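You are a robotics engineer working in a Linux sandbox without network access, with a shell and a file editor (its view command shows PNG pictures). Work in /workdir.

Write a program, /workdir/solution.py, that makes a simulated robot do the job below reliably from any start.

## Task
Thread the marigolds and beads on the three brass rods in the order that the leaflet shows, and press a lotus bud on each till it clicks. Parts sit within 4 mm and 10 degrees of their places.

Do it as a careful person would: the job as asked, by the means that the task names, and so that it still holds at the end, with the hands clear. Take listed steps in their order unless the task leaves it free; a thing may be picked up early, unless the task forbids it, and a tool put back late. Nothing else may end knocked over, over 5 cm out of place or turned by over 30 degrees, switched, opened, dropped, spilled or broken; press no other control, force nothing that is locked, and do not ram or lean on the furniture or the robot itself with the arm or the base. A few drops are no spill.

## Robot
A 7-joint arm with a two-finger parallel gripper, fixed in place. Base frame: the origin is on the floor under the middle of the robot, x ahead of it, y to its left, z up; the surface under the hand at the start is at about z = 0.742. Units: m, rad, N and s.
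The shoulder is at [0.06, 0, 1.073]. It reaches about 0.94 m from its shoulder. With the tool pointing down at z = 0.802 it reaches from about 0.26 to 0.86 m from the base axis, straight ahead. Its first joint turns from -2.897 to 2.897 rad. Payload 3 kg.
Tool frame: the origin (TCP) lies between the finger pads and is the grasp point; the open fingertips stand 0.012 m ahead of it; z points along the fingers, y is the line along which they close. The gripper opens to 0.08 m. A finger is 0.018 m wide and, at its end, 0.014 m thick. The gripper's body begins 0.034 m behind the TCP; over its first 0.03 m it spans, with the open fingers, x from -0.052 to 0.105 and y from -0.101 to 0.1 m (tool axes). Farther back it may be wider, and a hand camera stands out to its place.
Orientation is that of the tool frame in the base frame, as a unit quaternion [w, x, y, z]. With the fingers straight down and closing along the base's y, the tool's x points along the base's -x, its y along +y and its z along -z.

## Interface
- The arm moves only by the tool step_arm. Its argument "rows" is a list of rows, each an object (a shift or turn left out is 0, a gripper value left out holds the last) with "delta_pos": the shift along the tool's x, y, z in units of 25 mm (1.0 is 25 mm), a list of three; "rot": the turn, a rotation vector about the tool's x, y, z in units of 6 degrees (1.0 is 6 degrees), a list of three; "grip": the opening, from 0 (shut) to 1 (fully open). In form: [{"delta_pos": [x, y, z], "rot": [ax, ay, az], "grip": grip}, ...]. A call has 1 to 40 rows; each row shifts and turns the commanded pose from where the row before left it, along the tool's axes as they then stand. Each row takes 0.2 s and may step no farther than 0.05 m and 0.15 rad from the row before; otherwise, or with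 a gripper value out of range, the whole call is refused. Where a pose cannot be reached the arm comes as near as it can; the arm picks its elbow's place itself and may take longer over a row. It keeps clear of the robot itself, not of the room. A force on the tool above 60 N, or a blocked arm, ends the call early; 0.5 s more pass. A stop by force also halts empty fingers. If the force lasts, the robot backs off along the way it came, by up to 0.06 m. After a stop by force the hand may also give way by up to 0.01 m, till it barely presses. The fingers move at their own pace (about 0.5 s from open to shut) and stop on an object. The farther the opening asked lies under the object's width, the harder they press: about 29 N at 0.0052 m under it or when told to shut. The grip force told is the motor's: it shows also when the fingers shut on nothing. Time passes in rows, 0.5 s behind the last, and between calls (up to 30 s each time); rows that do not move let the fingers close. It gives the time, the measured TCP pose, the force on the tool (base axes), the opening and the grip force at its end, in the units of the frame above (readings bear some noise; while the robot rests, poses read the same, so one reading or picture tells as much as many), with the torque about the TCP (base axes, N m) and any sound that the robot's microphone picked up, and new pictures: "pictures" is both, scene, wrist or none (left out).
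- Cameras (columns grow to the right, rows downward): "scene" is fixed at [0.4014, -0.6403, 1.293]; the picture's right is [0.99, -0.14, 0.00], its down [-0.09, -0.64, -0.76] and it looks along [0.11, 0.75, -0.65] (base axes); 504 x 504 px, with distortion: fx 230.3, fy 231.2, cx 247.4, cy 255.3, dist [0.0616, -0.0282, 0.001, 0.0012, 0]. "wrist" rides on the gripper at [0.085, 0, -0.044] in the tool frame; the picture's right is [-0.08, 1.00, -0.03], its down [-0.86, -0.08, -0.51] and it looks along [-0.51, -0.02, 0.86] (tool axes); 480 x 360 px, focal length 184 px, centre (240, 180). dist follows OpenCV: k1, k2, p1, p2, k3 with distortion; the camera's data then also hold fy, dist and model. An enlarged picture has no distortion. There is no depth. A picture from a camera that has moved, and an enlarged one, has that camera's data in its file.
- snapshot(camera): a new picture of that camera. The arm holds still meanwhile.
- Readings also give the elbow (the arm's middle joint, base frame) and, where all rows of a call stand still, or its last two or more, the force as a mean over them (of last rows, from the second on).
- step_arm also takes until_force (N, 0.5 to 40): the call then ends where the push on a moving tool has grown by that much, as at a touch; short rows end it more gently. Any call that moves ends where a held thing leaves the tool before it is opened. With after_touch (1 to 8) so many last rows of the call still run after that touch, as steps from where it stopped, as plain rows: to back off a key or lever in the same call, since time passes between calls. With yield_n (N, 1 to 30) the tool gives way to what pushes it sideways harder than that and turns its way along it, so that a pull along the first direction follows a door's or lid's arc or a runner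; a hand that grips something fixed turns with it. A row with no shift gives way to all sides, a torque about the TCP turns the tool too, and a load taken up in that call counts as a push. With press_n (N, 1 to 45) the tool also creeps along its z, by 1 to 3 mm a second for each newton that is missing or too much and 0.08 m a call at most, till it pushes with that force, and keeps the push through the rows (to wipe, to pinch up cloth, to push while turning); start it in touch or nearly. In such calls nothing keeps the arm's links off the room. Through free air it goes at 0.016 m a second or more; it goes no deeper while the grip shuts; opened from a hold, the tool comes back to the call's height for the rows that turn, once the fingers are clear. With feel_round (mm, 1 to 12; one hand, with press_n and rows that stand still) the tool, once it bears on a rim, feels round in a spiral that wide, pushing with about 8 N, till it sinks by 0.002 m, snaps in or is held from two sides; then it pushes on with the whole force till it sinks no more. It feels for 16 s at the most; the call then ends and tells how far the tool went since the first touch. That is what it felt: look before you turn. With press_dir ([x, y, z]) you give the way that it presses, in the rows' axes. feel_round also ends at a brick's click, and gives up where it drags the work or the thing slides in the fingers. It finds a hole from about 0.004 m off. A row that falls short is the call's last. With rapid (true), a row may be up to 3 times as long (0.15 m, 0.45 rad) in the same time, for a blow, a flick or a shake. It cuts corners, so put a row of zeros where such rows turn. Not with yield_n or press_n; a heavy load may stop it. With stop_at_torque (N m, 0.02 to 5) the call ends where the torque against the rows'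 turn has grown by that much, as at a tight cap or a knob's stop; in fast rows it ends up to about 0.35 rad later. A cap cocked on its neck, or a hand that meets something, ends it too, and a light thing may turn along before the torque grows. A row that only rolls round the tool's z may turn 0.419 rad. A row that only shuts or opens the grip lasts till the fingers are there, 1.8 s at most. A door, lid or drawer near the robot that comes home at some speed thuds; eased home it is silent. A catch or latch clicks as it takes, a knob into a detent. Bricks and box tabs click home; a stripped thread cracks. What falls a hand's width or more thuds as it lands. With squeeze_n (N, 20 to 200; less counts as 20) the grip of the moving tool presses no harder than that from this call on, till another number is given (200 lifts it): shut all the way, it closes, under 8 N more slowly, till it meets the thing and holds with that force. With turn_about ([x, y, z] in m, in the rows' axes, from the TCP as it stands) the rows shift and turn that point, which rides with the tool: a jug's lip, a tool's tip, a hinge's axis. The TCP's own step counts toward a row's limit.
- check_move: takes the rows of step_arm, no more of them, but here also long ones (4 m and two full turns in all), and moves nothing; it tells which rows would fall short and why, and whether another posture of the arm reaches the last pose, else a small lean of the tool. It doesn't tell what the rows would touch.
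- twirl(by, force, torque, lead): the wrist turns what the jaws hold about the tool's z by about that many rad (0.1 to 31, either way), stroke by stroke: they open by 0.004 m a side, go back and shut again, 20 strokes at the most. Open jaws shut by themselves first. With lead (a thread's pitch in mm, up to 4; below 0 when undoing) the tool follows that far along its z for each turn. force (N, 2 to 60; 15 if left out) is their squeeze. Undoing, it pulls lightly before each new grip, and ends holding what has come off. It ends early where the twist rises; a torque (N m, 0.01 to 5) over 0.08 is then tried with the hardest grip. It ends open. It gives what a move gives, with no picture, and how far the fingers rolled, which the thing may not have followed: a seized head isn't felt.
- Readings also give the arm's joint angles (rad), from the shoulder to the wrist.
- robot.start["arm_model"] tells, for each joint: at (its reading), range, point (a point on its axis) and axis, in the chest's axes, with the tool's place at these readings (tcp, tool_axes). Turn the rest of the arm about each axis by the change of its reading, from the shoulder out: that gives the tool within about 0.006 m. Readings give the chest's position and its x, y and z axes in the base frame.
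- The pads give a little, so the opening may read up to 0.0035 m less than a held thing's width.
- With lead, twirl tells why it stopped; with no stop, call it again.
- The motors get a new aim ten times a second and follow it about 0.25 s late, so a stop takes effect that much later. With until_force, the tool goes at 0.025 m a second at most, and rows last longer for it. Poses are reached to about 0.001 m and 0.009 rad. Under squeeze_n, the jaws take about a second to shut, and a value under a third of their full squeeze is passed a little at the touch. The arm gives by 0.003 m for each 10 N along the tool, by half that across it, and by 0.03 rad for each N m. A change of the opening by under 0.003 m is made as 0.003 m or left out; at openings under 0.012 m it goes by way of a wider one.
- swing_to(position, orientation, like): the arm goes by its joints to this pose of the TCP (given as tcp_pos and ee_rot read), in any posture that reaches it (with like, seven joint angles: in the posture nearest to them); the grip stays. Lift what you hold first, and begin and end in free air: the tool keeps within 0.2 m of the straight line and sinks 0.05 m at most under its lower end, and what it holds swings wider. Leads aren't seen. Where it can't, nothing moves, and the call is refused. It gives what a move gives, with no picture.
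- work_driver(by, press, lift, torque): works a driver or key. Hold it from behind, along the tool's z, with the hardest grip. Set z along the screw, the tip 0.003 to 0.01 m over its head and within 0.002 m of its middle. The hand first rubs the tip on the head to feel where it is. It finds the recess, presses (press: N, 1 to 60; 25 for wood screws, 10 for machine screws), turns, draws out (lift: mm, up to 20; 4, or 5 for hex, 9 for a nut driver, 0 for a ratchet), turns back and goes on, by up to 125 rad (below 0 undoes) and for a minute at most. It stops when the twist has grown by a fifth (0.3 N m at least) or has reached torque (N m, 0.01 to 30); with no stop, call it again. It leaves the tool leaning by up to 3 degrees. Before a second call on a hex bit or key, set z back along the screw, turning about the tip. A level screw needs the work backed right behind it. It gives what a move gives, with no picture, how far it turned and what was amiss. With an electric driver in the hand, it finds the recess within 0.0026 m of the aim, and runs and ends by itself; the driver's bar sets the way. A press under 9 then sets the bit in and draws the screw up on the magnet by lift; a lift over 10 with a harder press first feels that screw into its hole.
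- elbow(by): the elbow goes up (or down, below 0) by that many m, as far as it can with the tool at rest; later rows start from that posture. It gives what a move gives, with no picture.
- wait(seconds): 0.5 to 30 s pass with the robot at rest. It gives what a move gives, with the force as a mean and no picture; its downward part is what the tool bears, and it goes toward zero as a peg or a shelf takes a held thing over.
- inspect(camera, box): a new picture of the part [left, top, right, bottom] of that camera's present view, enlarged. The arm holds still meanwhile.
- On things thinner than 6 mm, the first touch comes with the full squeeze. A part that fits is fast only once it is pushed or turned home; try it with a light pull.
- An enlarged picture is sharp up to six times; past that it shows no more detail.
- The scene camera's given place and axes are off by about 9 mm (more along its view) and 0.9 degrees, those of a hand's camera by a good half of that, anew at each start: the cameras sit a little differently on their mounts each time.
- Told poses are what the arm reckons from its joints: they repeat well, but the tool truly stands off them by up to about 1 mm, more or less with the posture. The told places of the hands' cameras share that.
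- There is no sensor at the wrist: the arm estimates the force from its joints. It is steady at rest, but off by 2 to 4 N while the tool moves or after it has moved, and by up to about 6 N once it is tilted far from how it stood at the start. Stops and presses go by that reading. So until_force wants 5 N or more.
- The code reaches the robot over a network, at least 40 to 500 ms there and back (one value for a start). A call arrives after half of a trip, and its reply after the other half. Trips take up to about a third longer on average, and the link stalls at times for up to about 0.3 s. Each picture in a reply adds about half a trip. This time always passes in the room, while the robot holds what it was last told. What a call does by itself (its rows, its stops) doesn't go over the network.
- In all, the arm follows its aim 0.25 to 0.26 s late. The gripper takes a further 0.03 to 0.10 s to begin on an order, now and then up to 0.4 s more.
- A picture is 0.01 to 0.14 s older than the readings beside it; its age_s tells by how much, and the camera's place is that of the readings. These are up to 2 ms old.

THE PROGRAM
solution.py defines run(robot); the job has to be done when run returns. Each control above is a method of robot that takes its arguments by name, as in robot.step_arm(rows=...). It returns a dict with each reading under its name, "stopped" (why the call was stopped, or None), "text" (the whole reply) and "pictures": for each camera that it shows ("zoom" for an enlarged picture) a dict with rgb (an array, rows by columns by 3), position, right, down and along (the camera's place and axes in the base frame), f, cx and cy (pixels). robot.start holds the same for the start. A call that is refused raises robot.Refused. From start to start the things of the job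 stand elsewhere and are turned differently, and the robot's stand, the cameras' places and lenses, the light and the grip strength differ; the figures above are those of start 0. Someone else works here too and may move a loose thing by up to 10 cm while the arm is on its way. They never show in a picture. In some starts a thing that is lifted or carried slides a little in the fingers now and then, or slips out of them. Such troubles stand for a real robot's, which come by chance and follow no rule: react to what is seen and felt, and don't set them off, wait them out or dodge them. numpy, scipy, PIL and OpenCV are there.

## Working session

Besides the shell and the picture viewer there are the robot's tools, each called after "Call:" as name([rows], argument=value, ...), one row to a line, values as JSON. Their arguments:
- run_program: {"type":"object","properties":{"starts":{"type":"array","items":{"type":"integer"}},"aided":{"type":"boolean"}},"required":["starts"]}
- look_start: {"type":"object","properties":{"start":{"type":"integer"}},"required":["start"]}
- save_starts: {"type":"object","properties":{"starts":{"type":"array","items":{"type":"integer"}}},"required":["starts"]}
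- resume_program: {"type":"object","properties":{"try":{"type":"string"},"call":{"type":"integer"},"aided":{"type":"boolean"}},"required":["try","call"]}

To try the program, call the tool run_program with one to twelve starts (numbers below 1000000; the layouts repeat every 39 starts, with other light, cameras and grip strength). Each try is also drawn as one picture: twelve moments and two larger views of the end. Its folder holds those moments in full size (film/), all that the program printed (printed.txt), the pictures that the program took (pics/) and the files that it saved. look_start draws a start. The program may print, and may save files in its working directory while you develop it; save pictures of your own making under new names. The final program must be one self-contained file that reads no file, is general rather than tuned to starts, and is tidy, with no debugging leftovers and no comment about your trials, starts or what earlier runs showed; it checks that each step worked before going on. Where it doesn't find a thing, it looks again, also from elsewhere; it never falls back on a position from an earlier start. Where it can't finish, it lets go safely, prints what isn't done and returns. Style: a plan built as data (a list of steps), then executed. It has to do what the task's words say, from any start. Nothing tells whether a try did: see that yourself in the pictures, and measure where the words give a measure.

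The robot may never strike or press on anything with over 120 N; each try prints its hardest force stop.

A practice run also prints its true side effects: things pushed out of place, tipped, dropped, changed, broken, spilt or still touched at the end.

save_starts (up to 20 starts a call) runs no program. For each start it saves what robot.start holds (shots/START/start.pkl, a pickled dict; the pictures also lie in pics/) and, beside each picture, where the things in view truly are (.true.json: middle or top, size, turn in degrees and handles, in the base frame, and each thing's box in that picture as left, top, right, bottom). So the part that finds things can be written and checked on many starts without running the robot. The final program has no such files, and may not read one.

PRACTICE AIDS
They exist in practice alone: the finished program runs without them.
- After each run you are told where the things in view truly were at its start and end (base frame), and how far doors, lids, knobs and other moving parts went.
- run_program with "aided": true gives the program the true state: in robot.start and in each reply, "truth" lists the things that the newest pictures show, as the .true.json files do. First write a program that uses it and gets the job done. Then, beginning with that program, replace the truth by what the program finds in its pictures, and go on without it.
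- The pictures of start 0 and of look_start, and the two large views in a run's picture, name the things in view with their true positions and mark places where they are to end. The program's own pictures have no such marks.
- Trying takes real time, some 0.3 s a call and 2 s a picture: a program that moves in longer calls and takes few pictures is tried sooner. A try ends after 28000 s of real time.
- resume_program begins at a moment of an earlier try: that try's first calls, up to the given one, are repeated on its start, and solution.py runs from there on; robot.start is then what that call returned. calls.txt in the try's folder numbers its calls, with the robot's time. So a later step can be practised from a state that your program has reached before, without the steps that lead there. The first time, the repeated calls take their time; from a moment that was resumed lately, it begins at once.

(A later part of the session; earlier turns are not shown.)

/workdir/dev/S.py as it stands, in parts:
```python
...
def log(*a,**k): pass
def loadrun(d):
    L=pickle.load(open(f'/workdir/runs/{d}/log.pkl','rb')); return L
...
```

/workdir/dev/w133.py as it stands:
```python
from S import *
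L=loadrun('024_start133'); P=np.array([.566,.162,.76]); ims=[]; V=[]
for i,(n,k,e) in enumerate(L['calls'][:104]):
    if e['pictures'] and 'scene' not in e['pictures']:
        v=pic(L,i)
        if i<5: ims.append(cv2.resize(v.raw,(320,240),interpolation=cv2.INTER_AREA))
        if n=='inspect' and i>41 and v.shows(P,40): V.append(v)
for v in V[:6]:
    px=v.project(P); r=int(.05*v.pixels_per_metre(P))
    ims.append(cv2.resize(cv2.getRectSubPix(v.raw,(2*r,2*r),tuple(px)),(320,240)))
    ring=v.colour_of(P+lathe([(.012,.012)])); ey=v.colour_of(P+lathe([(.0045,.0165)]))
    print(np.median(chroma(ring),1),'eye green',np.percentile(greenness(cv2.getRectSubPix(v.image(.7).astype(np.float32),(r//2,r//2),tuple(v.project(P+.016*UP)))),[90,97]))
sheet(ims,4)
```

```bash
cd /workdir && cat src/90_job.py
```

```text
# ---------------------------------------------------------------- the job

AWKWARD = 9.0  # cost of a grasp above which the part is first put somewhere handier
RECOGNISED = 0.3  # share of a part's outline that has to be seen for a measurement to count
# Stops of the survey: bearing from the plinth, reach, yaw, pitch, and the reaches that are looked at.
SURVEY_STOPS = ([(aside, 0.52, 0, -0.15, (0.40, 0.62, 0.80)) for aside in (0.8, 0.4, 0, -0.4, -0.8)]
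                + [(aside, 0.70, np.pi, -0.45, (0.62, 0.82)) for aside in (-0.9, -0.55, -0.18, 0.18, 0.55, 0.9)]
                + [(aside, 0.45, 0, -0.25, (0.30, 0.56, 0.78)) for aside in (1.2, 0.6, 0.2, -0.2, -0.6, -1.2)])
PROBES = np.array([[0, 0], [1, 0], [-1, 0], [0, 1], [0, -1]]) * 0.0024  # where around a rod's tip a part is tried
HELD_PRESSES = (14, 22, 30)  # forces on a bud that is held by its sides (N)
FINGER_PRESSES = (20, 30, 40)  # forces on its top (N)


class Job:
    """The steps that a plan is made of."""

    def __init__(self, robot):
        self.robot = robot
        self.arm = Arm(robot)
        self.bench = Bench(self.arm)
        self.overviews = []  # wide pictures of the plinth and the leaflet
        self.order = None  # the kinds of parts for each rod, from the bottom up
        self.doubts = []
        self.held = None  # the part in the hand, in the tool's frame
        self.taken_from = None  # the tool's pose when it was picked up

    # ---- getting to know the table

    def view_from(self, place, yaw, pitch):
        self.bench.travel(place, attitude(yaw, pitch))
        return self.arm.snapshot()

    def spot_plinth(self):
        """Roughly where the plinth stands (x, y, yaw)."""
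        arm, home = self.arm, azimuth(self.arm.place)
        scene = View(self.robot.snapshot(camera="scene")["pictures"]["scene"])
        scene.white = scene.table_white(arm.place)
        for aside in (0, -0.6, 0.6):
            view = self.view_from(polar(home + aside, 0.45, 1.18), home + aside, -0.12)
            if aside == 0 and self.bench.plinth is None:
                view.white = arm.white["wrist"] = view.table_white(arm.place)
                arm.white["zoom"] = arm.zoom(polar(home, 0.5, ROUGH_TABLE), 0.4).table_white(arm.place)
            spot, match = locate_plinth([scene, view], polar(home + aside, 0.5, ROUGH_TABLE), 0.65)
            if match > 0.4:
                return spot
        raise GiveUp("the plinth is nowhere to be seen")

    def measure_plinth(self):
        """Find the plinth, and measure it and the camera's mount from all round."""
        arm, bench = self.arm, self.bench
        for _ in range(3):
            spot = self.spot_plinth()
            way, reach = azimuth(spot), radius(spot)
            views, zooms = [], []
            for aside, nearer, height, yaw, pitch in ((0.3, 0.08, 0.38, 0, -0.1), (0, 0.03, 0.30, -0.9, 0),
                                                      (0, 0.07, 0.31, 0, 0.3), (0, 0.05, 0.30, 0, -0.3),
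                                                      (0, 0.03, 0.30, 0.9, 0), (-0.3, 0.08, 0.38, 0, -0.1)):
                views.append(self.view_from(polar(way + aside, reach - nearer, ROUGH_TABLE + height), way + yaw, pitch))
                spot, _ = locate_plinth(views, np.append(spot[:2], ROUGH_TABLE), 0.06)
                pose = np.array([spot[0], spot[1], ROUGH_TABLE, spot[2], 1])
                if not aside:
                    zooms += [(arm.zoom(on_plinth(pose, ROD_TIPS[rod]), 0.035), rod) for rod in range(3)]
            mount = find_mount(views)
            for view in views + [view for view, _ in zooms]:
                view.remount(mount)
            pose, _ = fit_outlines([(view, SLAB) for view in views], on_plinth, pose,
                                   np.array([0.02, 0.02, 0.02, 0.1, 0.1]), (0.015, 0.006, 0.003))
            tips = [(view, rod, *sight_tip(view, on_plinth(pose, ROD_TIPS[rod]), pose[4], 0.02, 0.012))
                    for view, rod in zooms]
            tips = [tip[:3] for tip in tips if tip[3] > 0.7]
            if len(tips) >= 8:
                pose, mount, misses = fit_rods(tips, pose, mount)
                log('plinth', pose, mount * 1000, misses * 1000)  #DEV
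                if np.sum(misses < 0.0008) >= 8:
                    bench.plinth, arm.mount, self.overviews = pose, mount, views
                    return
        raise GiveUp("the rods could not be measured")

    def read_leaflet(self):
        """Read the order of the parts off the leaflet, from place to place till two readings agree."""
        bench, readings = self.bench, []
        for aside, back in ((0, 0.12), (0.06, 0.16), (-0.06, 0.10), (0, 0.2), (0.1, 0.1), (-0.1, 0.16)):
            bench.leaflet = find_leaflet(self.overviews, bench.plinth)
            picture, yaw = on_sheet(bench.leaflet, FINISHED_PICTURE), bench.leaflet[3]
            place = picture + turn_z(yaw) @ [-back, aside, 0]
            place = polar(azimuth(place), min(radius(place), 0.72), bench.table + TRAVEL + 0.02)
            self.overviews.append(self.view_from(place, yaw, 0.1))
            self.order = read_order(self.arm.zoom(picture, 0.075), bench.leaflet)
            log('leaflet', bench.leaflet, self.order)  #DEV
            if self.order and self.order in readings:
                return
            readings.append(self.order)
        raise GiveUp("the leaflet could not be read")

    def missing(self):
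        """The kinds that are still needed and of which too few usable ones have been seen."""
        needed = Counter(kind for stack in self.order for kind in stack + ["bud"])
        return needed - Counter(part.kind for part in self.bench.loose + self.bench.threaded() if len(part.tried) < 3)

    def survey(self):
        """Look over the table, from ever more places, till every part is accounted for."""
        bench = self.bench
        for aside, reach, yaw, pitch, targets in SURVEY_STOPS:
            way = azimuth(bench.plinth) + aside
            if self.missing() and bench.travel(polar(way, reach, bench.table + 0.38), attitude(way + yaw, pitch)):
                for target in targets:
                    bench.look(polar(way, target, bench.table), 0.16)
                if not self.missing():
                    self.confirm()
        self.confirm()
        bench.fallen |= set(self.missing())
        log('survey', dict(self.missing()), len(bench.loose))  #DEV

    def search_for(self, kind):
        """Make sure that all parts of a kind are accounted for, as far as looking can."""
        self.confirm()
        for _ in range(2):
            if kind in self.missing():
                self.survey()

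    def confirm(self):
        """Take a second look at the parts that were seen from one place only, and forget those that aren't there."""
        bench = self.bench
        for _ in range(16):
            doubtful = [part for part in bench.loose if not part.sure]
            if doubtful:
                part = min(doubtful, key=lambda part: length(part.centre - self.arm.place))
                self.look_down(part.centre, azimuth(part.centre), part.first_eye)
                log('confirm', part.kind, part.centre, [other.sure for other in bench.loose if length(other.centre - part.centre) < 0.02])  #DEV
                bench.loose = [other for other in bench.loose if other.sure or other.distance_to(part) > 0.02]
        bench.loose = [part for part in bench.loose if part.sure]

    def look_down(self, point, yaw, not_from=SHOULDER):
        """Look at the table around a point from a place with a clear view. Gives the picture and the parts in it."""
        bench, way = self.bench, azimuth(point)
        place = polar(way, np.clip(radius(point), NEAREST, 0.73), bench.table + TRAVEL)
        axes = attitude(np.append(yaw, way + np.radians([0, 90, -80, 180])), -0.15)
        spheres = bench.obstacles()
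        hindered = bench.rate_sight(place, axes, point, spheres[spheres[:, 2] > point[2] + 0.03])
        hindered += 4 * (length(place + axes @ self.arm.camera.place - not_from) < SECOND_SIGHT + 0.015)
        for choice in np.argsort(hindered, kind="stable"):
            if bench.travel(place, axes[choice]):
                break
        return bench.look(point, 0.14)

    def follow_plinth(self):
        """See from above where the plinth stands now."""
        bench = self.bench
        for aside in (0, 0.25, -0.25):
            old, way = bench.plinth, azimuth(bench.plinth)
            view = self.view_from(polar(way + aside, radius(old) - 0.08, bench.table + 0.33), way - aside, 0.1)
            spot, _ = locate_plinth([view], old[:3], 0.15)
            guess = np.array([spot[0], spot[1], bench.table, wrap(2 * spot[2], 2 * old[3]) / 2, bench.scale])
            bench.plinth, _ = fit_outlines([(view, SLAB)], on_plinth, guess, np.array([0.01, 0.01, 1e-6, 0.1, 1e-6]),
                                           (0.012, 0.005, 0.003))
            tips = {rod: self.sight_rod(rod, 0.008) for rod in range(3) if "bud" not in bench.stacks[rod]}
            shifts = [tip - bench.tip(rod) for rod, tip in tips.items() if tip is not None]
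            log("follow", bench.plinth, tips)  #DEV
            if shifts:
                bench.plinth[:3] += np.mean(shifts, axis=0)
                return
            bench.plinth = old
        raise GiveUp("the plinth has moved and was not found again")

    def sight_rod(self, rod, span):
        """Where the tip of a rod is, if it is seen within span of where it was: the farther off, the more clearly."""
        bench, needed = self.bench, 0.6
        near = bench.tip(rod)
        view = self.arm.zoom(near, 0.02)
        bare = (near[2] - bench.stack_top(rod)[2]) / bench.scale
        if bare < 0.02 and bench.stacks[rod][-1] != "bead":
            eyelet, score = sight_eyelet(view, bench.stack_top(rod), bench.scale, span)
            log('eyelet', round(score, 2), (eyelet - bench.stack_top(rod)) * 1000)  #DEV
            if score > 0.5:
                near, span, needed = np.append(eyelet[:2], near[2]), 0.001, 0.0
        pixel, score = sight_tip(view, near, bench.scale, min(0.02, bare - 0.002), span)
        tip = view.at_height(pixel, near[2])
        log('tip', rod, round(score, 2), (tip - bench.tip(rod)) * 1000)  #DEV
        return tip if score > needed + 40 * length(tip - near) else None

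    # ---- taking parts

    def holds(self):
        """Whether the part is still between the fingers."""
        arm, bench, held = self.arm, self.bench, self.held
        if held and (arm.dropped or not 0.5 < arm.opening / (bench.scale * WIDTH[held.shape]) < 1.8):
            log('LOST', held.kind, arm.place)  #DEV
            bench.fallen.add(held.kind)
            self.held = None
            arm.jaws(bench.opening_for(held.shape))
        return self.held is not None

    def held_in_room(self):
        arm, held = self.arm, self.held
        return Part(held.kind, arm.place + arm.axes @ held.centre, arm.axes @ held.axis, sure=True)

    def remeasure(self, part, views, shift, tilt, reaches):
        """Correct a loose part's pose from pictures, if they show it. Gives the share of its outline that they show."""
        measured, seen = measure_part(views, part, self.bench.scale, np.append(shift, [tilt] * 3), reaches)
        own, green, _ = colour_shares(views[-1], measured, self.bench.scale)
        seen *= own + green > 0.25
        log('measure', part.kind, reaches[0], round(seen, 2), measured.centre, measured.axis, ask=measured)  #DEV
        if seen > RECOGNISED:
            part.centre, part.axis = measured.centre, UP if measured.axis[2] > 0.985 else measured.axis
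        return seen

    def find_again(self, part, yaw):
        """The part as it lies now, or None if it has gone from its place."""
        bench = self.bench
        view, found = self.look_down(part.centre, yaw)
        bench.loose = [other for other in bench.loose if other is not part]
        found = [other for other in found if other.sure and other.kind == part.kind and other.distance_to(part) < 0.025]
        if not found:
            log('GONE')  #DEV
            return None
        part = found[0]
        floor = bench.floor_under(part, view)
        poses = [Part(part.kind, *resting_pose(view, part.kind, part.centre, floor, bench.scale))]
        if part.kind != "bud":
            centre = view.at_height(view.project(part.centre), floor + bench.scale * HEIGHT[part.shape] / 2)
            poses = [Part(part.kind, centre, UP)] + [pose for pose in poses if pose.axis is not UP]
        best = max(poses, key=lambda pose: self.remeasure(pose, [view], [0.004, 0.004, 0.0001], 0.05, (0.005, 0.002)))
        part.centre, part.axis = best.centre, best.axis
        bench.clutter = find_clutter(view, part.centre, bench.table)
        return part

    def close_in(self, grasp):
        """Bring the open fingers round a part, measuring it twice on the way. Tells whether they got there."""
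        arm, part = self.arm, grasp.part
        offset, around = grasp.place - part.centre, WIDTH[part.shape] / 2 + 0.018
        arm.jaws(grasp.opening)
        if not self.bench.travel(grasp.place + HOVER * UP, grasp.axes):
            return False
        views = [arm.zoom(part.centre, around)]
        if self.remeasure(part, views, [0.002] * 3, 0.05, (0.007, 0.003, 0.0012)) <= RECOGNISED:
            return False
        arm.move(part.centre + offset + UP * (HOVER - 0.015), grasp.axes, pace=0.01)
        arm.feel(part.centre + offset + UP * 0.008, grasp.axes)
        views.append(arm.zoom(part.centre, around))
        if self.remeasure(part, views, [0.003] * 3, 0.03, (0.004, 0.002, 0.001)) <= RECOGNISED:
            return False
        arm.feel(part.centre + offset, grasp.axes)
        log('closed in', (arm.place - part.centre - offset) * 1000)  #DEV
        return length(arm.place - part.centre - offset) < 0.003

    def take(self, part, plan_grasp):
        """Look at a part again, and pick it up. Tells whether it is in the hand."""
        arm, bench = self.arm, self.bench
        part = self.find_again(part, heading(plan_grasp(part).axes))
        if part is None:
            return False
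        grasp = plan_grasp(part)
        log('grasp', round(grasp.cost, 1), np.degrees([wrap(heading(grasp.axes) - azimuth(grasp.place), .8), np.arcsin(-grasp.axes[2, 0])]).round(), round(radius(part.centre), 3))  #DEV
        part.tried += (grasp.axes,)
        if np.isinf(grasp.cost) or not self.close_in(grasp):
            return False
        axis = part.axis @ arm.axes
        axis = axis if part.kind == "bud" or axis @ grasp.upright >= 0 else -axis
        self.held = Part(part.kind, (part.centre - arm.place) @ arm.axes * [1, 0, 1], axis)
        self.taken_from = arm.place, arm.axes
        arm.jaws(0, squeeze_n=200 if part.kind == "bud" else 20)
        arm.move(arm.place + HOVER * UP, pace=0.017)
        log('lifted', arm.opening, self.held.centre * 1000, self.held.axis)  #DEV
        if self.holds():
            bench.loose.remove(part)
        return self.holds()

    def let_go(self):
        arm = self.arm
        if self.held:
            arm.jaws(max(self.bench.opening_for(self.held.shape), arm.opening + 0.012))
        self.held = None
        arm.move(arm.place + UP * 0.08, pace=0.02)

    def put_down(self, place, axes):
        """Set the held part down with the tool in a pose. Tells whether the hand is empty."""
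        if self.bench.travel(place + 0.025 * UP, axes):
            self.arm.feel(place - 0.001 * UP, axes)
            if self.holds():
                self.bench.loose.append(self.held_in_room())
            self.let_go()
        return not self.holds()

    def shift(self, part):
        """Take a part to free table, where it is easier to get at."""
        bench = self.bench
        log('SHIFT', part.kind, part.centre)  #DEV
        if not self.take(part, bench.grasp_to_shift):
            return
        place, carried = self.taken_from
        lying = Part(part.kind, place + carried @ self.held.centre, carried @ self.held.axis)
        axes = turn_z(YAWS) @ carried
        for aside in (0, 0.6, -0.6):
            way = azimuth(bench.plinth) + aside
            for spot in bench.free_spots(self.view_from(polar(way, 0.48, bench.table + 0.38), way, -0.3))[:60:20]:
                places = np.tile(spot + UP * (place[2] - bench.underside(lying)), (len(axes), 1))
                across = (turn_z(YAWS - azimuth(spot)) @ lying.axis)[:, 1]
                costs = bench.rate(places, axes, 0.07, bench.obstacles()) + 3 * across
                if not self.holds() or (np.isfinite(costs.min()) and self.put_down(places[0], axes[costs.argmin()])):
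                    return
        if not self.put_down(place, carried):
            raise GiveUp("there is no free place on the table")

    def make_room(self):
        """While the rods are bare, fetch out the parts that the finished spires would shut in."""
        bench, finished = self.bench, copy(self.bench)
        finished.loose, finished.stacks = [], [stack + ["bud"] for stack in self.order]
        threading = {shape: bench.threading_costs(1, shape) for shape in HEIGHT}
        later = [(part.centre, finished.grasp_to_thread(part, threading[part.shape]).cost) for part in bench.loose]
        log('later', np.round([cost for _, cost in later], 1))  #DEV
        for centre, cost in later * 3:
            for part in [part for part in bench.loose if cost > AWKWARD and length(part.centre - centre) < 0.015]:
                if bench.grasp_to_shift(part).cost < cost - 2:
                    self.shift(part)

    def fetch(self, kind, rod):
        """Pick up a part of a kind in a way that suits a rod; first of all one that has fallen on the plinth."""
        bench = self.bench
        for _ in range(10):
            self.search_for(kind)
            parts = [part for part in bench.loose if part.kind == kind]
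            if not parts:
                break
            threading = bench.threading_costs(rod, SHAPE[kind])
            grasp = min((bench.grasp_to_thread(part, threading) for part in parts),
                        key=lambda grasp: grasp.cost - 20 * bench.over_plinth(grasp.part.centre))
            if np.isfinite(grasp.cost):
                if self.take(grasp.part, lambda part: bench.grasp_to_thread(part, threading)):
                    return
                continue
            parts += [other for part in parts for other in bench.in_the_way(part)]
            self.shift(next((part for part in parts if np.isfinite(bench.grasp_to_shift(part).cost)), grasp.part))
        raise GiveUp(f"no {kind} part could be picked up")

    # ---- putting parts on

    def approach(self, rod):
        """Bring the held part upright just over a rod's tip. Tells whether it is still in the hand."""
        arm, bench, held = self.arm, self.bench, self.held
        options = turn_z(YAWS) @ upright_to(held.axis).T
        avoided = 0.05 * abs(wrap(heading(options) - heading(arm.axes)))
        for _ in range(5):
            costs = bench.rate_threading(rod, held.shape, options) + avoided
            axes = options[costs.argmin()]
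            log('thread', round(costs.min(), 1), np.degrees(wrap(heading(axes) - bench.plinth[3])).round())  #DEV
            if np.isinf(costs.min()):
                return False
            there = bench.travel(bench.tip(rod) + SIGHTING * UP, attitude(heading(axes)))
            if not self.holds():
                return False
            tip = self.sight_rod(rod, 0.005) if there else None
            if tip is None:
                avoided = avoided + 3 * (abs(wrap(YAWS - YAWS[costs.argmin()])) < 0.6)
                self.follow_plinth()
                continue
            bench.plinth[:3] += tip - bench.tip(rod)
            over = tip + UP * (bench.scale * HEIGHT[held.shape] / 2 + 0.018) - axes @ held.centre
            if axes[2, 2] > -0.9:
                bench.travel(over, axes)
            return self.holds() and arm.move(over, axes, pace=0.015)
        return False

    def see_in_hand(self):
        """The held part's pose in the tool's frame as the camera shows it now, in case it has slid."""
        arm, scale, part = self.arm, self.bench.scale, self.held_in_room()
        sliding = arm.axes[:, 2] - arm.axes @ (UP @ self.taken_from[1])  # what was downward while it was carried
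        ahead = unit(np.cross(arm.axes[:, 1], sliding))
        frame = np.c_[ahead, arm.axes[:, 1], np.cross(ahead, arm.axes[:, 1])]
        squash = min(arm.opening / (scale * WIDTH["marigold"]), 1) if part.shape == "marigold" else 1
        view = arm.zoom(part.centre, max(WIDTH[part.shape], HEIGHT[part.shape]) / 2 + 0.014)
        spread = [0.001, 0.0007, 0.004, 0.01, 0.01, 0.01]
        part, seen = measure_part([view], part, scale, spread, (0.008, 0.003, 0.0012), frame, squash)
        now = Part(part.kind, (part.centre - arm.place) @ arm.axes, part.axis @ arm.axes)
        log('in hand', round(seen, 2), (now.centre - self.held.centre) * 1000, now.axis - self.held.axis, ask=part)  #DEV
        return now if seen > RECOGNISED else self.held

    def engage(self, rod):
        """Lower the held part over the rod's tip, probing around if it lands on the tip. Tells whether it went on."""
        arm, bench = self.arm, self.bench
        for probe in PROBES:
            if not self.holds():
                return False
            held = self.see_in_hand()
            upright = arm.axes @ held.axis
            axes = arm.axes if upright[2] > 0.9993 else upright_to(upright).T @ arm.axes
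            tip = bench.tip(rod) + np.c_[np.cross(axes[:, 1], UP), axes[:, 1]] @ probe
            mouth = tip - axes @ (held.centre - bench.scale * HEIGHT[held.shape] / 2 * held.axis)
            depth = 0.009 if held.kind == "bud" else min(mouth[2] - bench.lowest_over(rod, held.shape)[2],
                                                         tip[2] - bench.stack_top(rod)[2] - 0.003)
            arm.move(mouth + 0.008 * UP, axes, pace=0.006)
            arm.move(mouth + 0.004 * UP, axes, pace=0.004)
            for needed in (-np.inf, 0.003):  # a second push only where the tip has found the funnel
                if self.holds() and mouth[2] - arm.place[2] > needed:
                    arm.feel(mouth - depth * UP, axes)
                    log('engage', probe * 1000, (arm.place - mouth) * 1000, round(depth * 1000, 1), arm.opening, needed)  #DEV
                    if mouth[2] - arm.place[2] > min(0.012, depth - 0.0025):
                        return True
            arm.move(arm.place + UP * (mouth[2] + 0.018 - arm.place[2]), axes)
        return False

    def sits_on(self, kind, rod):
        """Whether the part that was let go is seen on top of the rod's stack, and not on the table."""
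        bench = self.bench
        for aside in (None, 0.6, -0.6, 0.2):
            if aside is not None:
                self.follow_plinth()
                bench.travel(bench.tip(rod) + (SIGHTING + 0.03) * UP, attitude(azimuth(bench.plinth) + aside))
                log('LOOK AGAIN')  #DEV
            part = bench.seated(kind, rod)
            if shows_on_top(self.arm.zoom(part.centre, 0.04), part, bench.scale):
                return True
        bench.fallen.add(kind)
        self.search_for(kind)
        if kind in self.missing():
            raise GiveUp(f"a {kind} part is neither in its place on the rod nor on the table")
        return False

    def bring(self, kind, rod):
        """Fetch a part and lower it over a rod's tip. Tells whether it may have gone on."""
        arm, bench = self.arm, self.bench
        self.fetch(kind, rod)
        for _ in range(2):
            if self.approach(rod) and self.engage(rod):
                return True
            if not self.holds():
                return length((arm.place - bench.tip(rod))[:2]) < 0.015
            self.follow_plinth()
        if not self.put_down(*self.taken_from):
            raise GiveUp(f"a {kind} part could be neither put on nor put back")
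        return False

    def thread(self, kind, rod):
        """Thread one marigold or bead."""
        for _ in range(6):
            if self.bring(kind, rod):
                self.let_go()
                if self.sits_on(kind, rod):
                    self.bench.stacks[rod].append(kind)
                    return
        raise GiveUp(f"a {kind} part would not go on")

    def press(self, forces):
        """Push down ever harder till there is a click, unless the hand slides on."""
        arm = self.arm
        start, axes = arm.place, arm.axes
        for force in forces:
            if not arm.clicked and start[2] - arm.place[2] < 0.006:
                arm.move(start - UP * (0.005 + force / STIFFNESS), axes, pace=0.002, until_force=force)
                log('press', force, arm.clicked, (arm.place - start) * 1000)  #DEV

    def press_from_above(self, rod):
        """Press the bud that sits on a rod with the end of a shut finger."""
        arm, bench = self.arm, self.bench
        home = bench.stack_top(rod) + UP * FINGER_END
        options = attitude(YAWS)
        places = home + 0.03 * UP + 0.005 * options[:, :, 1]
        best = bench.rate(places, options, 0, bench.obstacles()).argmin()
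        arm.jaws(0, squeeze_n=200)
        if bench.travel(places[best], options[best]):
            arm.feel(places[best] - 0.032 * UP, options[best])
            log('top', (arm.place - home) * 1000)  #DEV
            self.press(FINGER_PRESSES)
            self.let_go()

    def cap(self, rod):
        """Put a bud on a rod and press it till it clicks."""
        self.arm.clicked = False
        for _ in range(6):
            if self.bring("bud", rod):
                if self.holds():
                    self.press(HELD_PRESSES)
                self.let_go()
                if self.sits_on("bud", rod):
                    break
        else:
            raise GiveUp("a bud would not go on")
        self.bench.stacks[rod].append("bud")
        if not self.arm.clicked:
            self.press_from_above(rod)
        if not self.arm.clicked:
            self.doubts.append(f"no click was heard from the bud on rod {rod}")

    def stand_clear(self):
        """Set down what is still in the hand, and lift the hand away."""
        if self.holds() and not self.put_down(*self.taken_from):
            self.arm.feel(np.append(self.arm.place[:2], self.bench.table + 0.02))
            self.let_go()
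        self.arm.rise(self.bench.table + TRAVEL + 0.05)


# ---------------------------------------------------------------- the plan

PREPARATION = [("measure_plinth",), ("read_leaflet",), ("survey",), ("make_room",)]


def assembly(order):
    """The steps of the leaflet: layer by layer across the rods, then the buds."""
    plan = []
    for layer in range(max(map(len, order))):
        plan += [("thread", stack[layer], rod) for rod, stack in enumerate(order) if layer < len(stack)]
    return plan + [("cap", rod) for rod in (0, 2, 1)]


def carry_out(job, plan):
    """Do the steps of a plan in turn. Tells whether all of them were done."""
    for done, (step, *details) in enumerate(plan):
        try:
            log('STEP', plan[done])  #DEV
            getattr(job, step)(*details)
        except (GiveUp, job.robot.Refused, ValueError, cv2.error) as reason:
            print(f"The spires are not finished: {reason}. Steps not done: {plan[done:]}")
            return False
    return True


def run(robot):
    job = Job(robot)
    if carry_out(job, PREPARATION) and carry_out(job, assembly(job.order)):
        print(", but ".join(["All three rods are threaded and capped"] + job.doubts) + ".")
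    job.stand_clear()
```

```bash
cd /workdir && cat src/70_arm.py; ls dev; cat dev/mk.sh dev/odd.sh
```

```text
# ---------------------------------------------------------------- the arm

FINGER_END = 0.012  # how far the fingertips stand ahead of the TCP
NEAREST = 0.37  # least reach at which the raised hand turns freely
STIFFNESS = 2000  # of the arm along the tool (N/m)
# Spheres round the wrist and forearm: how far back from the wrist, how far to the side, radius.
FOREARM = np.array([[0, 0, 0.056], [0, 0.04, 0.056], [0, 0.082, 0.056], [0.06, 0.09, 0.04], [0.12, 0.08, 0.04],
                    [0.18, 0.05, 0.052], [0.22, 0, 0.062], [0.30, 0, 0.062]])


class Arm:
    """The robot's motions, readings and hand camera."""

    def __init__(self, robot):
        self.robot = robot
        self.model = {name: np.array(value) for name, value in robot.start["arm_model"].items()}
        self.chest = np.array(robot.start["chest position"])
        self.clicked = False
        self.read(robot.start)
        self.mount = np.zeros(6)
        self.white = {"wrist": np.ones(3), "zoom": np.ones(3)}
        picture = dict(robot.start["pictures"]["wrist"])
        picture["position"] = picture["position"] - self.place
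        picture.update({name: picture[name] @ self.axes for name in ("position", "right", "down", "along")})
        self.camera = View(picture)  # in the tool's frame

    def read(self, reply):
        w, x, y, z = reply["ee_rot"]
        self.place, self.axes = np.array(reply["tcp_pos"]), Rotation.from_quat([x, y, z, w]).as_matrix()
        self.joints, self.opening = np.array(reply["joint angles"]), reply["grip_width"]
        self.dropped = "left the tool" in (reply.get("stopped") or "")
        heard = " ".join(line for line in reply["text"].splitlines() if "heard" in line)
        self.clicked |= "snap" in heard or "click" in heard
        return reply

    def view(self, reply, name):
        return View(reply["pictures"][name], self.axes, self.mount, self.white[name])

    def snapshot(self):
        return self.view(self.robot.snapshot(camera="wrist"), "wrist")

    def zoom(self, point, around):
        """An enlarged picture of what lies within a distance around a point."""
        point = (point - self.place) @ self.axes - self.mount[:3]
        half = np.clip(around * self.camera.pixels_per_metre(point), 30, 178)
        middle = np.clip(self.camera.project(point), half / 2, self.camera.size - half / 2)
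        box = np.r_[np.maximum(middle - half, 0), np.minimum(middle + half, self.camera.size)]
        return self.view(self.robot.inspect(camera="wrist", box=[int(edge) for edge in box]), "zoom")

    def chain(self, joints):
        """For rows of joint angles: each joint's point and axis, and the tool's place and axes."""
        axes, shift = np.eye(3)[None], np.tile(self.chest, (len(joints), 1))
        points, hinges = [], []
        for point, hinge, angle in zip(self.model["point"], self.model["axis"], (joints - self.model["at"]).T):
            points.append(shift + axes @ point)
            axes = axes @ turn(np.outer(angle, hinge))
            hinges.append(axes @ hinge)
            shift = points[-1] - axes @ point
        place, tool = shift + axes @ self.model["tcp"], axes @ self.model["tool_axes"]
        return np.stack(points, 1), np.stack(hinges, 1), place, tool

    def postures(self, places, axes):
        """Elbow-up joint angles for rows of tool poses, and how strained each is (inf: out of reach)."""
        middle, half = self.model["range"].mean(1), np.ptp(self.model["range"], axis=1) / 2
        joints = np.tile([0, 0.3, 0, 2.0, 0, 0.9, 0], (len(places), 1))
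        joints[:, 0] = azimuth(places)
        joints[:, 6] = wrap(azimuth(places) - heading(axes), middle[6])
        for _ in range(14):
            points, hinges, place, tool = self.chain(joints)
            miss = np.c_[places - place, 0.2 * Rotation.from_matrix(axes @ tool.transpose(0, 2, 1)).as_rotvec()]
            rates = np.concatenate([np.cross(hinges, place[:, None] - points), 0.2 * hinges], -1)
            wanted = np.clip(joints, middle - half + 0.2, middle + half - 0.2)
            pull = np.where(wanted != joints, 0.05, 0)
            wanted[:, 2], pull[:, 2] = 0, 1e-4
            normal = rates @ rates.transpose(0, 2, 1) + (pull + 1e-4)[:, None] * np.eye(7)
            step = np.linalg.solve(normal, rates @ miss[..., None] + (pull * (wanted - joints))[..., None])[..., 0]
            joints = joints + step / np.maximum(abs(step).max(1, keepdims=True) / 0.5, 1)
        margin = half - abs(joints - middle)
        stretch = length(points[:, 4] - SHOULDER)
        fold = radius(places - 0.21 * axes[:, :, 2])  # how near the wrist passes the shoulder on its way up
        strain = (joints[:, 2] ** 2 + 0.2 * joints[:, 4] ** 2 + np.exp(1 - margin / 0.2).sum(1)
                  + np.exp((stretch - 0.7) / 0.015) + np.exp((0.335 - fold) / 0.012))
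        reached = (length(miss) < 0.004) & (margin.min(1) > 0.1) & (stretch < 0.7165) & (fold > 0.31)
        return joints, np.where(reached, strain, np.inf)

    def swing(self, place, axes, joints, splits=2):
        """Go by the joints to a pose, in shorter legs if that is refused. Tells whether the tool got there."""
        x, y, z, w = Rotation.from_matrix(axes).as_quat()
        try:
            self.read(self.robot.swing_to(position=place.tolist(), orientation=[w, x, y, z], like=joints.tolist()))
        except self.robot.Refused:
            halfway = (self.joints + joints) / 2
            _, _, (spot,), (tool,) = self.chain(halfway[None])
            spot[2] = max(spot[2], min(self.place[2], place[2]))
            return (splits > 0 and self.swing(spot, tool, halfway, splits - 1)
                    and self.swing(place, axes, joints, splits - 1))
        return self.is_at(place, axes)

    def is_at(self, place, axes):
        return length(self.place - place) < 0.004 and Rotation.from_matrix(self.axes.T @ axes).magnitude() < 0.04

    def move(self, place, axes=None, pace=0.035, **options):
        """Go straight to a pose, by at most pace (m) a row. Tells whether the tool got there."""
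        axes = self.axes if axes is None else axes
        shift, twist = place - self.place, Rotation.from_matrix(self.axes.T @ axes).as_rotvec()
        count = int(np.clip(np.ceil(max(length(shift) / pace, length(twist) / 0.12)), 1, 40))
        rows = [{"delta_pos": (shift / count @ self.axes @ turn(twist * k / count) / 0.025).tolist(),
                 "rot": (twist / count / np.radians(6)).tolist()} for k in range(count)]
        reply = self.read(self.robot.step_arm(rows=rows, **options))
        return not reply["stopped"] and self.is_at(place, axes)

    def feel(self, place, axes=None, force=6):
        """Go slowly, and stop at a touch."""
        return self.move(place, axes, pace=0.0045, until_force=force)

    def above(self, place, axes, height):
        """The place at a height over a pose, or as near it as the arm reaches; its joint angles and strain."""
        reaches = max(radius(place), NEAREST) - np.array([0, 0.02, 0.04])
        tops = np.array([polar(azimuth(place), reach, max(height, place[2])) for reach in reaches])
        joints, strain = self.postures(tops, np.tile(axes, (len(tops), 1, 1)))
        first = np.isfinite(strain).argmax()
        return tops[first], joints[first], strain[first]

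    def rise(self, height):
        """Go up to a height. Tells whether the tool got there, or nearly."""
        top, _, _ = self.above(self.place, self.axes, height)
        for goal in [bend(self.place, top)] + [top] * 2:
            if self.place[2] < goal[2] - 0.004 and not self.move(goal) and self.dropped:
                return False
        return self.place[2] > height - 0.015

    def jaws(self, opening, **options):
        self.read(self.robot.step_arm(rows=[{"grip": float(np.clip(opening / 0.08, 0, 1))}], **options))


def bend(place, top):
    """Where the way up from a place to a top that lies off to one side leaves the vertical."""
    aside = length((top - place)[:2])
    return top if aside < 0.001 else np.append(place[:2], max(place[2], top[2] - 0.14 - 0.5 * aside))


def hand_boxes(opening):
    """Boxes (low, high) around the hand in tool axes: the fingertips first."""
    gap = opening / 2
    return np.array([[[-0.009, gap, -0.010], [0.009, gap + 0.014, 0.012]],
                     [[-0.009, -gap - 0.014, -0.010], [0.009, -gap, 0.012]],
                     [[-0.011, gap, -0.034], [0.011, gap + 0.026, -0.012]],
                     [[-0.011, -gap - 0.026, -0.034], [0.011, -gap, -0.012]],
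                     [[-0.034, -0.102, -0.155], [0.032, 0.102, -0.034]],  # body
                     [[-0.053, -0.020, -0.100], [0.000, 0.020, -0.044]],  # bracket
                     [[0.000, -0.020, -0.100], [0.090, 0.020, -0.044]],  # camera
                     [[0.080, -0.022, -0.100], [0.115, 0.022, -0.055]],
                     [[-0.046, -0.046, -0.290], [0.046, 0.046, -0.100]]])  # wrist


def hand_clearance(places, axes, opening, spheres):
    """For rows of tool poses, the gap between the hand and the nearest of some spheres."""
    gaps = np.full(len(places), 0.2)
    if len(spheres):
        local = ((spheres[:, :3] - places[:, None]) @ axes).astype(np.float32)
        for low, high in hand_boxes(opening).astype(np.float32):
            outside = np.maximum(np.maximum(low - local, local - high), 0)
            gaps = np.minimum(gaps, (np.sqrt(np.einsum("nmk,nmk->nm", outside, outside)) - spheres[:, 3]).min(1))
    return gaps


def line_clearance(point, lines, spheres):
    """For rows of lines that start at a point, the gap to the nearest of some spheres."""
    offsets = spheres[:, :3] - point
    along = np.clip(lines @ offsets.T / length(lines)[:, None] ** 2, 0, 1)
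    return (length(offsets - along[..., None] * lines[:, None]) - spheres[:, 3]).min(1)


def link_clearance(points, hinges, spheres, floor):
    """For rows of joint points and axes, the gap between the wrist or forearm and the spheres or the table."""
    back, aside, size = FOREARM.T
    spots = points[:, None, 4] - back[:, None] * hinges[:, None, 4] + aside[:, None] * hinges[:, None, 5]
    gaps = (length(spots[:, :, None] - spheres[:, :3]) - spheres[:, 3]).min(2)
    return (np.minimum(gaps, spots[..., 2] - floor) - size).min(1)


def lowest(axes, boxes):
    """For rows of tool axes, how far some of the hand's boxes reach below the TCP."""
    return -(axes[:, 2] @ np.concatenate([block(*box) for box in boxes]).T).min(1)


S.py
ba0.py
base.py
base2.py
c1.py
c107.py
cal.pkl
drop.py
e1.py
e2.py
e3.py
e4.py
e5.py
e6.py
ed.py
ih.py
ih2.py
ih3.py
inhand2.pkl
lay.py
leaf.pkl
lf2.py
lf3.py
lf4.py
lf5.py
lint.py
m1.py
m2.py
mc1.py
mc2.py
mk.sh
mos.py
odd.sh
res.py
sheet.py
show.py
shut.py
shut2.py
sk2.py
sk3.py
sk4.py
skew.py
slip.py
survey
sv.py
sv2.py
t1.py
t10.py
t11.py
t12.py
t13.py
t14.py
t2.py
t3.py
t30.py
t4.py
t5.py
t6.py
t7.py
t8.py
t9.py
tile.py
u1.py
u10.py
u11.py
u12.py
u13.py
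u2.py
u20.py
u21.py
u22.py
u23.py
u24.py
u25.py
u26.py
u27.py
u28.py
u3.py
u4.py
u5.py
u6.py
u7.py
u8.py
u9.py
v.py
w.py
w133.py
wrap.py
#!/bin/bash
cd /workdir
if [ "$1" = final ]; then cat src/*.py | grep -v '#DEV' > solution.py; else cat src/*.py dev/wrap.py > solution.py; echo "$1" >> solution.py; fi
python -c "import ast;ast.parse(open('solution.py').read())"; wc -l solution.py
#!/bin/bash
cd /workdir
grep -E 'LOST|GONE|SHIFT|REFUSED|CRASH|LOOK|TIGHT|s follow|s top|survey [{].[a-z]|survey [{][}] (1[0-46-9])|engage [[][^0]|engage [[]0.0, [^0]|in hand 0.[012]|measure [a-z]+ [0-9.]+ 0.[012]' runs/$1_*/log.txt | cut -c15-140 | sed 's,/log.txt,,'
```

```bash
cd /workdir/dev && cat sv.py sv2.py | head -60; python w133.py; cat > expo.py <<'E'
from S import *
import re
rows=[]
for d in sorted(glob.glob('/workdir/runs/0[12][0-9]_start*/log.pkl')):
    n=d.split('/')[-2]
    if int(n[:3]) not in (18,19,20,23,24): continue
    L=loadrun(n)
    out=[]
    for nm in ('wrist','zoom'):
        ims=[cv2.imdecode(e['pictures'][nm]['rgb'],1) for _,_,e in L['calls'][:60] if nm in (e['pictures'] or {})][:1]
        im=ims[0]; out+=[np.percentile(im.mean(2),60),(im.max(2)>=250).mean()]
    rows.append((out[0],n,np.round(out,2),np.round(L['survey']['white']['wrist'],2) if L['survey'] else None,np.round(L['survey']['white']['zoom'],2) if L['survey'] else None))
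for r in sorted(rows,key=lambda r:r[0]): print(*r[1:])
E
python expo.py
```

```text
from S import *
import os
for d in sorted(glob.glob(f'runs/{sys.argv[1]}_start*')):
    L=loadrun(os.path.basename(d)); S=L['survey']
    if not S: print(d,'no survey'); continue
    T=list(L['start']['truth'])
    for n,k,e in L['calls'][:70]:
        for t in e.get('truth',[]):
            if not any(t['name']==u['name'] and length(np.subtract(t['centre'],u['centre']))<.005 for u in T): T.append(t)
    pl=T[0];tr=np.array([*pl['centre'][:2],pl['foot_top_z'][0],np.radians(pl['yaw']+90),pl['size'][0]/.26]); e=S['plinth']-tr; e[3]=wrap(e[3])
    err=[min([length(c-t['centre']) for t in T if SHAPE[k] in t['name']]) for k,c,a in S['loose']]
    sw=[(e2['clock'],abs(np.subtract(e2['joint angles'],k['like'])).max(),length(np.subtract(e2['tcp_pos'],k['position']))) for n,k,e2 in L['calls'] if n=='swing_to']
    print(d[5:],(e*1000).round(1),len(err),'maxerr',round(max(err)*1000),'lying',sum(a[2]<.5 for k,c,a in S['loose']),'swing',np.max(sw,0)[1:].round(3),len(L['calls']),''.join(k[0] for st in S['order'] for k in st))
    pickle.dump(S,open(f"dev/survey/{int(d.split('start')[1])%39}.pkl",'wb'))
import sys,glob,pickle
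for d in glob.glob(f'/workdir/runs/{sys.argv[1]}_*'):
    S=pickle.load(open(d+'/log.pkl','rb'))['survey']; s=int(d.split('start')[1])%39
    if S: pickle.dump(S,open(f'/workdir/dev/survey/{s}.pkl','wb'))
[0.8025 0.8271 0.9649] eye green [0.3189 0.4275]
[0.7649 0.7867 0.9665] eye green [0.3196 0.4462]
[0.7601 0.7841 0.9667] eye green [0.2767 0.4376]
[0.8002 0.8237 0.9648] eye green [0.2859 0.4682]
023_start124 [105.67   0.   119.33   0.  ] [1.11 1.07 0.81] [1.1  1.08 0.82]
023_start119 [111.33   0.   124.     0.  ] [1.07 1.02 0.9 ] [1.12 1.01 0.87]
018_start65 [114.   0. 121.   0.] [1.12 1.03 0.85] [1.14 0.99 0.86]
019_start70 [114.     0.   122.     0.07] [1.13 0.98 0.89] [1.08 1.   0.92]
023_start125 [115.   0. 113.   0.] [1.04 1.03 0.93] [1.06 1.03 0.91]
018_start42 [115.33   0.   117.     0.  ] [1.07 1.   0.93] [1.05 1.01 0.93]
018_start50 [115.33   0.   117.67   0.  ] [1.09 1.03 0.88] [1.07 1.   0.92]
019_start69 [119.33   0.   115.67   0.  ] [1.04 1.07 0.88] [1.01 1.07 0.92]
018_start78 [120.     0.   127.33   0.  ] [1.1 1.  0.9] [1.06 1.03 0.91]
019_start75 [120.     0.   124.67   0.  ] [1.15 1.03 0.82] [1.14 0.99 0.87]
024_start131 [120.33   0.   117.33   0.  ] [1.14 1.06 0.8 ] [1.14 1.01 0.85]
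024_start136 [120.67   0.   112.67   0.  ] [1.14 1.01 0.85] [1.18 0.95 0.87]
024_start150 [122.     0.   120.33   0.  ] [1.06 1.08 0.86] [1.13 1.03 0.84]
024_start149 [123.33   0.   116.33   0.  ] [1.13 1.   0.86] [1.11 1.02 0.87]
018_start56 [124.67   0.08 140.33   0.03] [1.08 1.04 0.88] [1.05 1.01 0.94]
024_start137 [125.     0.   131.33   0.01] [1.1  1.   0.91] [1.15 1.02 0.82]
020_start109 [126.33   0.   120.67   0.  ] [1.06 1.03 0.91] [1.09 1.05 0.86]
019_start66 [128.   0. 131.   0.] [1.07 1.03 0.9 ] [1.11 0.98 0.91]
020_start100 [128.     0.   142.33   0.  ] [1.06 1.08 0.86] [1.13 1.   0.87]
020_start105 [128.33   0.04 114.     0.  ] [1.03 1.02 0.95] [1.02 1.01 0.97]
018_start64 [129.     0.   136.33   0.  ] [1.06 1.07 0.87] [1.04 1.05 0.9 ]
020_start108 [130.     0.   149.67   0.  ] [1.03 1.02 0.96] [1.06 1.01 0.93]
018_start43 [131.33   0.12 134.33   0.  ] [1.1  1.01 0.88] [1.08 1.03 0.89]
024_start138 [132.67   0.   125.33   0.  ] [1.02 1.   0.98] [1.03 1.04 0.93]
020_start117 [135.33   0.   148.33   0.  ] [1.11 1.02 0.87] [1.1  1.01 0.88]
018_start53 [139.     0.   126.67   0.  ] [1.07 1.02 0.91] [1.11 1.06 0.83]
019_start76 [139.33   0.12 125.     0.07] [1.07 1.02 0.91] [1.07 1.08 0.85]
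018_start58 [142.     0.01 146.     0.  ] [1.11 1.11 0.78] [1.1  1.05 0.85]
020_start106 [142.     0.   154.33   0.  ] [1.14 1.05 0.81] [1.07 1.09 0.84]
020_start104 [143.33   0.   125.     0.  ] [1.1  1.05 0.84] [1.19 1.01 0.8 ]
020_start107 [143.67   0.   149.67   0.  ] [1.04 1.03 0.94] [1.02 1.01 0.97]
019_start72 [144.     0.14 139.33   0.03] [1.12 0.98 0.9 ] [1.07 1.04 0.89]
019_start67 [145.     0.   140.67   0.  ] [1.18 1.04 0.78] [1.17 1.07 0.76]
020_start103 [146.67   0.02 142.33   0.  ] [0.95 1.03 1.01] [1.   0.98 1.02]
023_start127 [147.67   0.   132.     0.  ] [1.02 1.02 0.96] [1.05 1.02 0.93]
024_start132 [148.33   0.11 153.67   0.07] [1.09 1.   0.91] [1.07 1.02 0.91]
020_start102 [149.     0.06 148.     0.  ] [1.11 1.01 0.87] [1.06 1.03 0.9 ]
024_start130 [150.67   0.1  149.33   0.01] [1.1  0.97 0.93] [1.08 1.02 0.9 ]
018_start46 [151.67   0.   138.33   0.  ] [1.1  1.03 0.86] [1.11 1.   0.89]
019_start74 [151.67   0.05 148.67   0.01] [1.11 0.98 0.91] [1.09 0.97 0.94]
023_start118 [154.     0.02 142.     0.  ] [1.12 1.02 0.86] [1.09 1.   0.9 ]
018_start44 [155.     0.01 143.33   0.  ] [1.16 1.03 0.81] [1.12 1.03 0.85]
019_start73 [158.     0.   174.33   0.02] [1.13 0.99 0.88] [1.13 1.   0.87]
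023_start129 [158.     0.   156.67   0.  ] [1.2  0.93 0.87] [1.13 0.94 0.93]
023_start128 [158.67   0.07 157.67   0.03] [1.13 1.05 0.82] [1.14 1.04 0.83]
023_start121 [159.33   0.01 160.33   0.  ] [1.13 1.01 0.85] [1.16 0.99 0.85]
023_start126 [160.33   0.   146.     0.  ] [1.11 1.   0.89] [1.1  1.03 0.88]
019_start71 [161.67   0.02 156.33   0.  ] [1.1  0.97 0.93] [1.07 0.99 0.95]
024_start135 [161.67   0.   157.33   0.  ] [1.12 1.01 0.87] [1.1  1.03 0.87]
019_start68 [162.33   0.   154.33   0.  ] [1.12 0.99 0.9 ] [1.08 0.99 0.93]
024_start134 [162.33   0.05 167.33   0.07] [1.08 1.01 0.9 ] [1.12 0.98 0.9 ]
023_start122 [164.67   0.04 165.     0.01] [0.96 1.1  0.94] [0.97 1.03 1.01]
020_start101 [167.     0.   156.33   0.  ] [1.07 1.03 0.9 ] [1.17 0.98 0.85]
018_start63 [169.     0.   153.33   0.  ] [1.03 1.01 0.96] [1.01 1.02 0.97]
023_start123 [172.     0.   161.67   0.  ] [1.04 1.07 0.89] [1.07 1.02 0.91]
024_start120 [173.33   0.   185.33   0.  ] [1.1  0.99 0.92] [1.07 1.05 0.88]
023_start120 [173.67   0.   185.33   0.  ] None None
020_start115 [184.33   0.   191.33   0.  ] [1.05 1.   0.94] [1.05 1.   0.95]
019_start77 [190.33   0.13 193.     0.03] [1.11 1.02 0.87] [1.08 1.03 0.9 ]
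024_start133 [245.     0.74 242.33   0.79] [1.41 0.98 0.61] [1.09 1.06 0.85]
```

View /workdir/view/a.png

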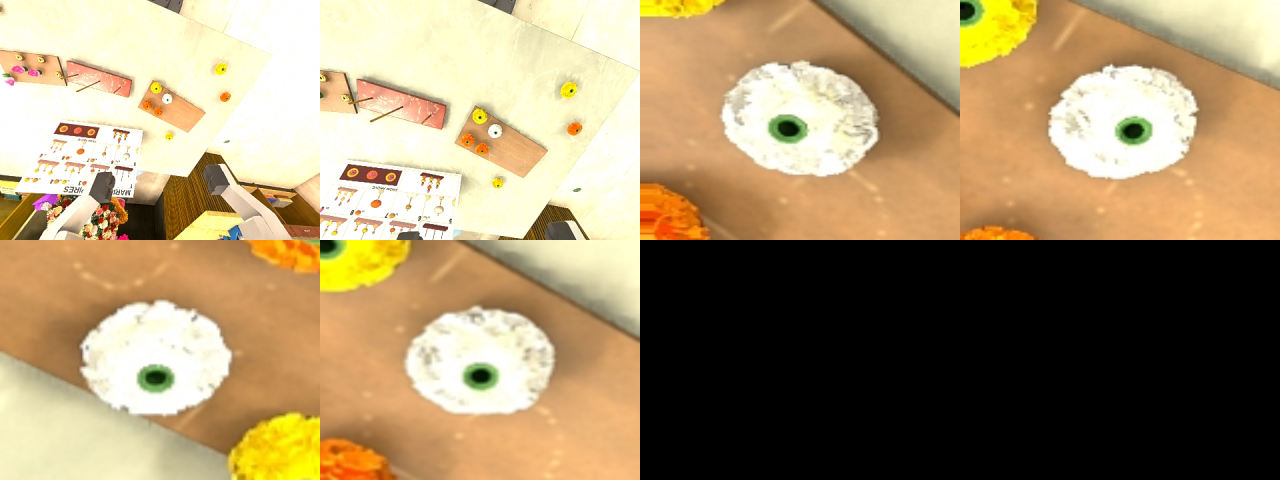

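Call:
save_starts(starts=[1000,1001,1002,1003,1004,1005,1006,1007,1008,1009,1010,1011,1012,1013,1014,1015,1016,1017,1018,1019])

```text
shots/1000: start.pkl, pics/000_scene.true.json, pics/000_wrist.true.json
shots/1001: start.pkl, pics/000_scene.true.json, pics/000_wrist.true.json
shots/1002: start.pkl, pics/000_scene.true.json, pics/000_wrist.true.json
shots/1003: start.pkl, pics/000_scene.true.json, pics/000_wrist.true.json
shots/1004: start.pkl, pics/000_scene.true.json, pics/000_wrist.true.json
shots/1005: start.pkl, pics/000_scene.true.json, pics/000_wrist.true.json
shots/1006: start.pkl, pics/000_scene.true.json, pics/000_wrist.true.json
shots/1007: start.pkl, pics/000_scene.true.json, pics/000_wrist.true.json
shots/1008: start.pkl, pics/000_scene.true.json, pics/000_wrist.true.json
shots/1009: start.pkl, pics/000_scene.true.json, pics/000_wrist.true.json
shots/1010: start.pkl, pics/000_scene.true.json, pics/000_wrist.true.json
shots/1011: start.pkl, pics/000_scene.true.json, pics/000_wrist.true.json
shots/1012: start.pkl, pics/000_scene.true.json, pics/000_wrist.true.json
shots/1013: start.pkl, pics/000_scene.true.json, pics/000_wrist.true.json
shots/1014: start.pkl, pics/000_scene.true.json, pics/000_wrist.true.json
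shots/1015: start.pkl, pics/000_scene.true.json, pics/000_wrist.true.json
shots/1016: start.pkl, pics/000_scene.true.json, pics/000_wrist.true.json
shots/1017: start.pkl, pics/000_scene.true.json, pics/000_wrist.true.json
shots/1018: start.pkl, pics/000_scene.true.json, pics/000_wrist.true.json
shots/1019: start.pkl, pics/000_scene.true.json, pics/000_wrist.true.json
```

```bash
cd /workdir/dev && cat > expo2.py <<'E'
from S import *
for n in ('024_start133','019_start77','023_start124'):
    L=loadrun(n); print(n, np.percentile(np.asarray(L['start']['pictures']['wrist']['rgb']).mean(-1),60) if L['start'].get('pictures') and np.ndim(L['start']['pictures']['wrist']['rgb'])==3 else '')
    out=[]
    for i,(_,_,e) in enumerate(L['calls'][:140]):
        for nm,p in (e['pictures'] or {}).items():
            im=cv2.imdecode(p['rgb'],1); out.append(f"{i}{nm[0]}:{np.percentile(im.mean(2),70):.0f}")
    print(' '.join(out))
E
python expo2.py
```

```text
024_start133 
0s:160 3w:249 4z:245 6w:244 8w:246 9z:237 10z:248 11z:249 13w:239 14z:246 15z:252 16z:247 18w:241 19z:242 20z:243 21z:242 23w:247 24z:241 25z:241 26z:242 28w:244 30w:241 31z:255 33w:247 34z:249 36w:248 37z:251 39w:242 40z:238 42z:243 43z:237 44z:243 46z:240 47z:245 48z:250 50z:242 51z:254 52z:252 54z:246 55z:250 56z:252 58z:243 59z:245 60z:254 62z:242 63z:244 65z:245 66z:253 68z:248 69z:255 71z:242 72z:253 74z:237 75z:243 77z:237 78z:233 80z:236 81z:242 82z:249 84z:234 85z:242 86z:236 88z:242 89z:249 90z:254 92z:245 93z:247 94z:254 96z:240 97z:251 98z:255 100z:239 101z:244 102z:252 104z:242 108z:224 111z:219 118z:241 120z:243 126z:229 129z:251 133z:246 136z:225
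019_start77 
0s:203 2w:199 3z:198 5w:176 7w:205 8z:168 9z:220 10z:234 12w:190 13z:184 14z:210 15z:217 17w:193 18z:157 19z:208 20z:207 22w:200 23z:181 24z:209 25z:203 27w:190 29w:165 30z:215 32w:185 33z:229 35z:184 36z:189 37z:185 39z:192 40z:176 41z:188 43z:196 44z:192 45z:210 47z:188 48z:230 49z:233 51z:198 53z:235 55z:171 57z:174 59z:173 61z:180 65z:202 68z:142 75z:171 77z:161 83z:180 86z:207 90z:174 93z:172 100z:179 102z:143 108z:174 111z:162 115z:127 118z:149 125z:203 127z:223 133z:185 136z:205
023_start124 
0s:160 2w:122 3z:131 5w:119 7w:130 8z:93 9z:106 10z:120 12w:105 13z:92 14z:112 15z:115 17w:128 18z:101 19z:107 20z:109 22w:112 23z:108 24z:96 25z:102 27w:124 29w:114 30z:162 32w:113 33z:162 35z:95 36z:94 37z:94 39z:99 40z:104 41z:169 43z:106 44z:113 45z:129 47z:100 48z:107 49z:116 51z:106 53z:115 55z:98 57z:93 61z:73 64z:81 71z:104 73z:107 79z:69 82z:115 86z:105 89z:73 96z:101 98z:99 104z:73 107z:100 111z:87 114z:96 121z:99 123z:93 129z:72 132z:110 136z:95 139z:93
```

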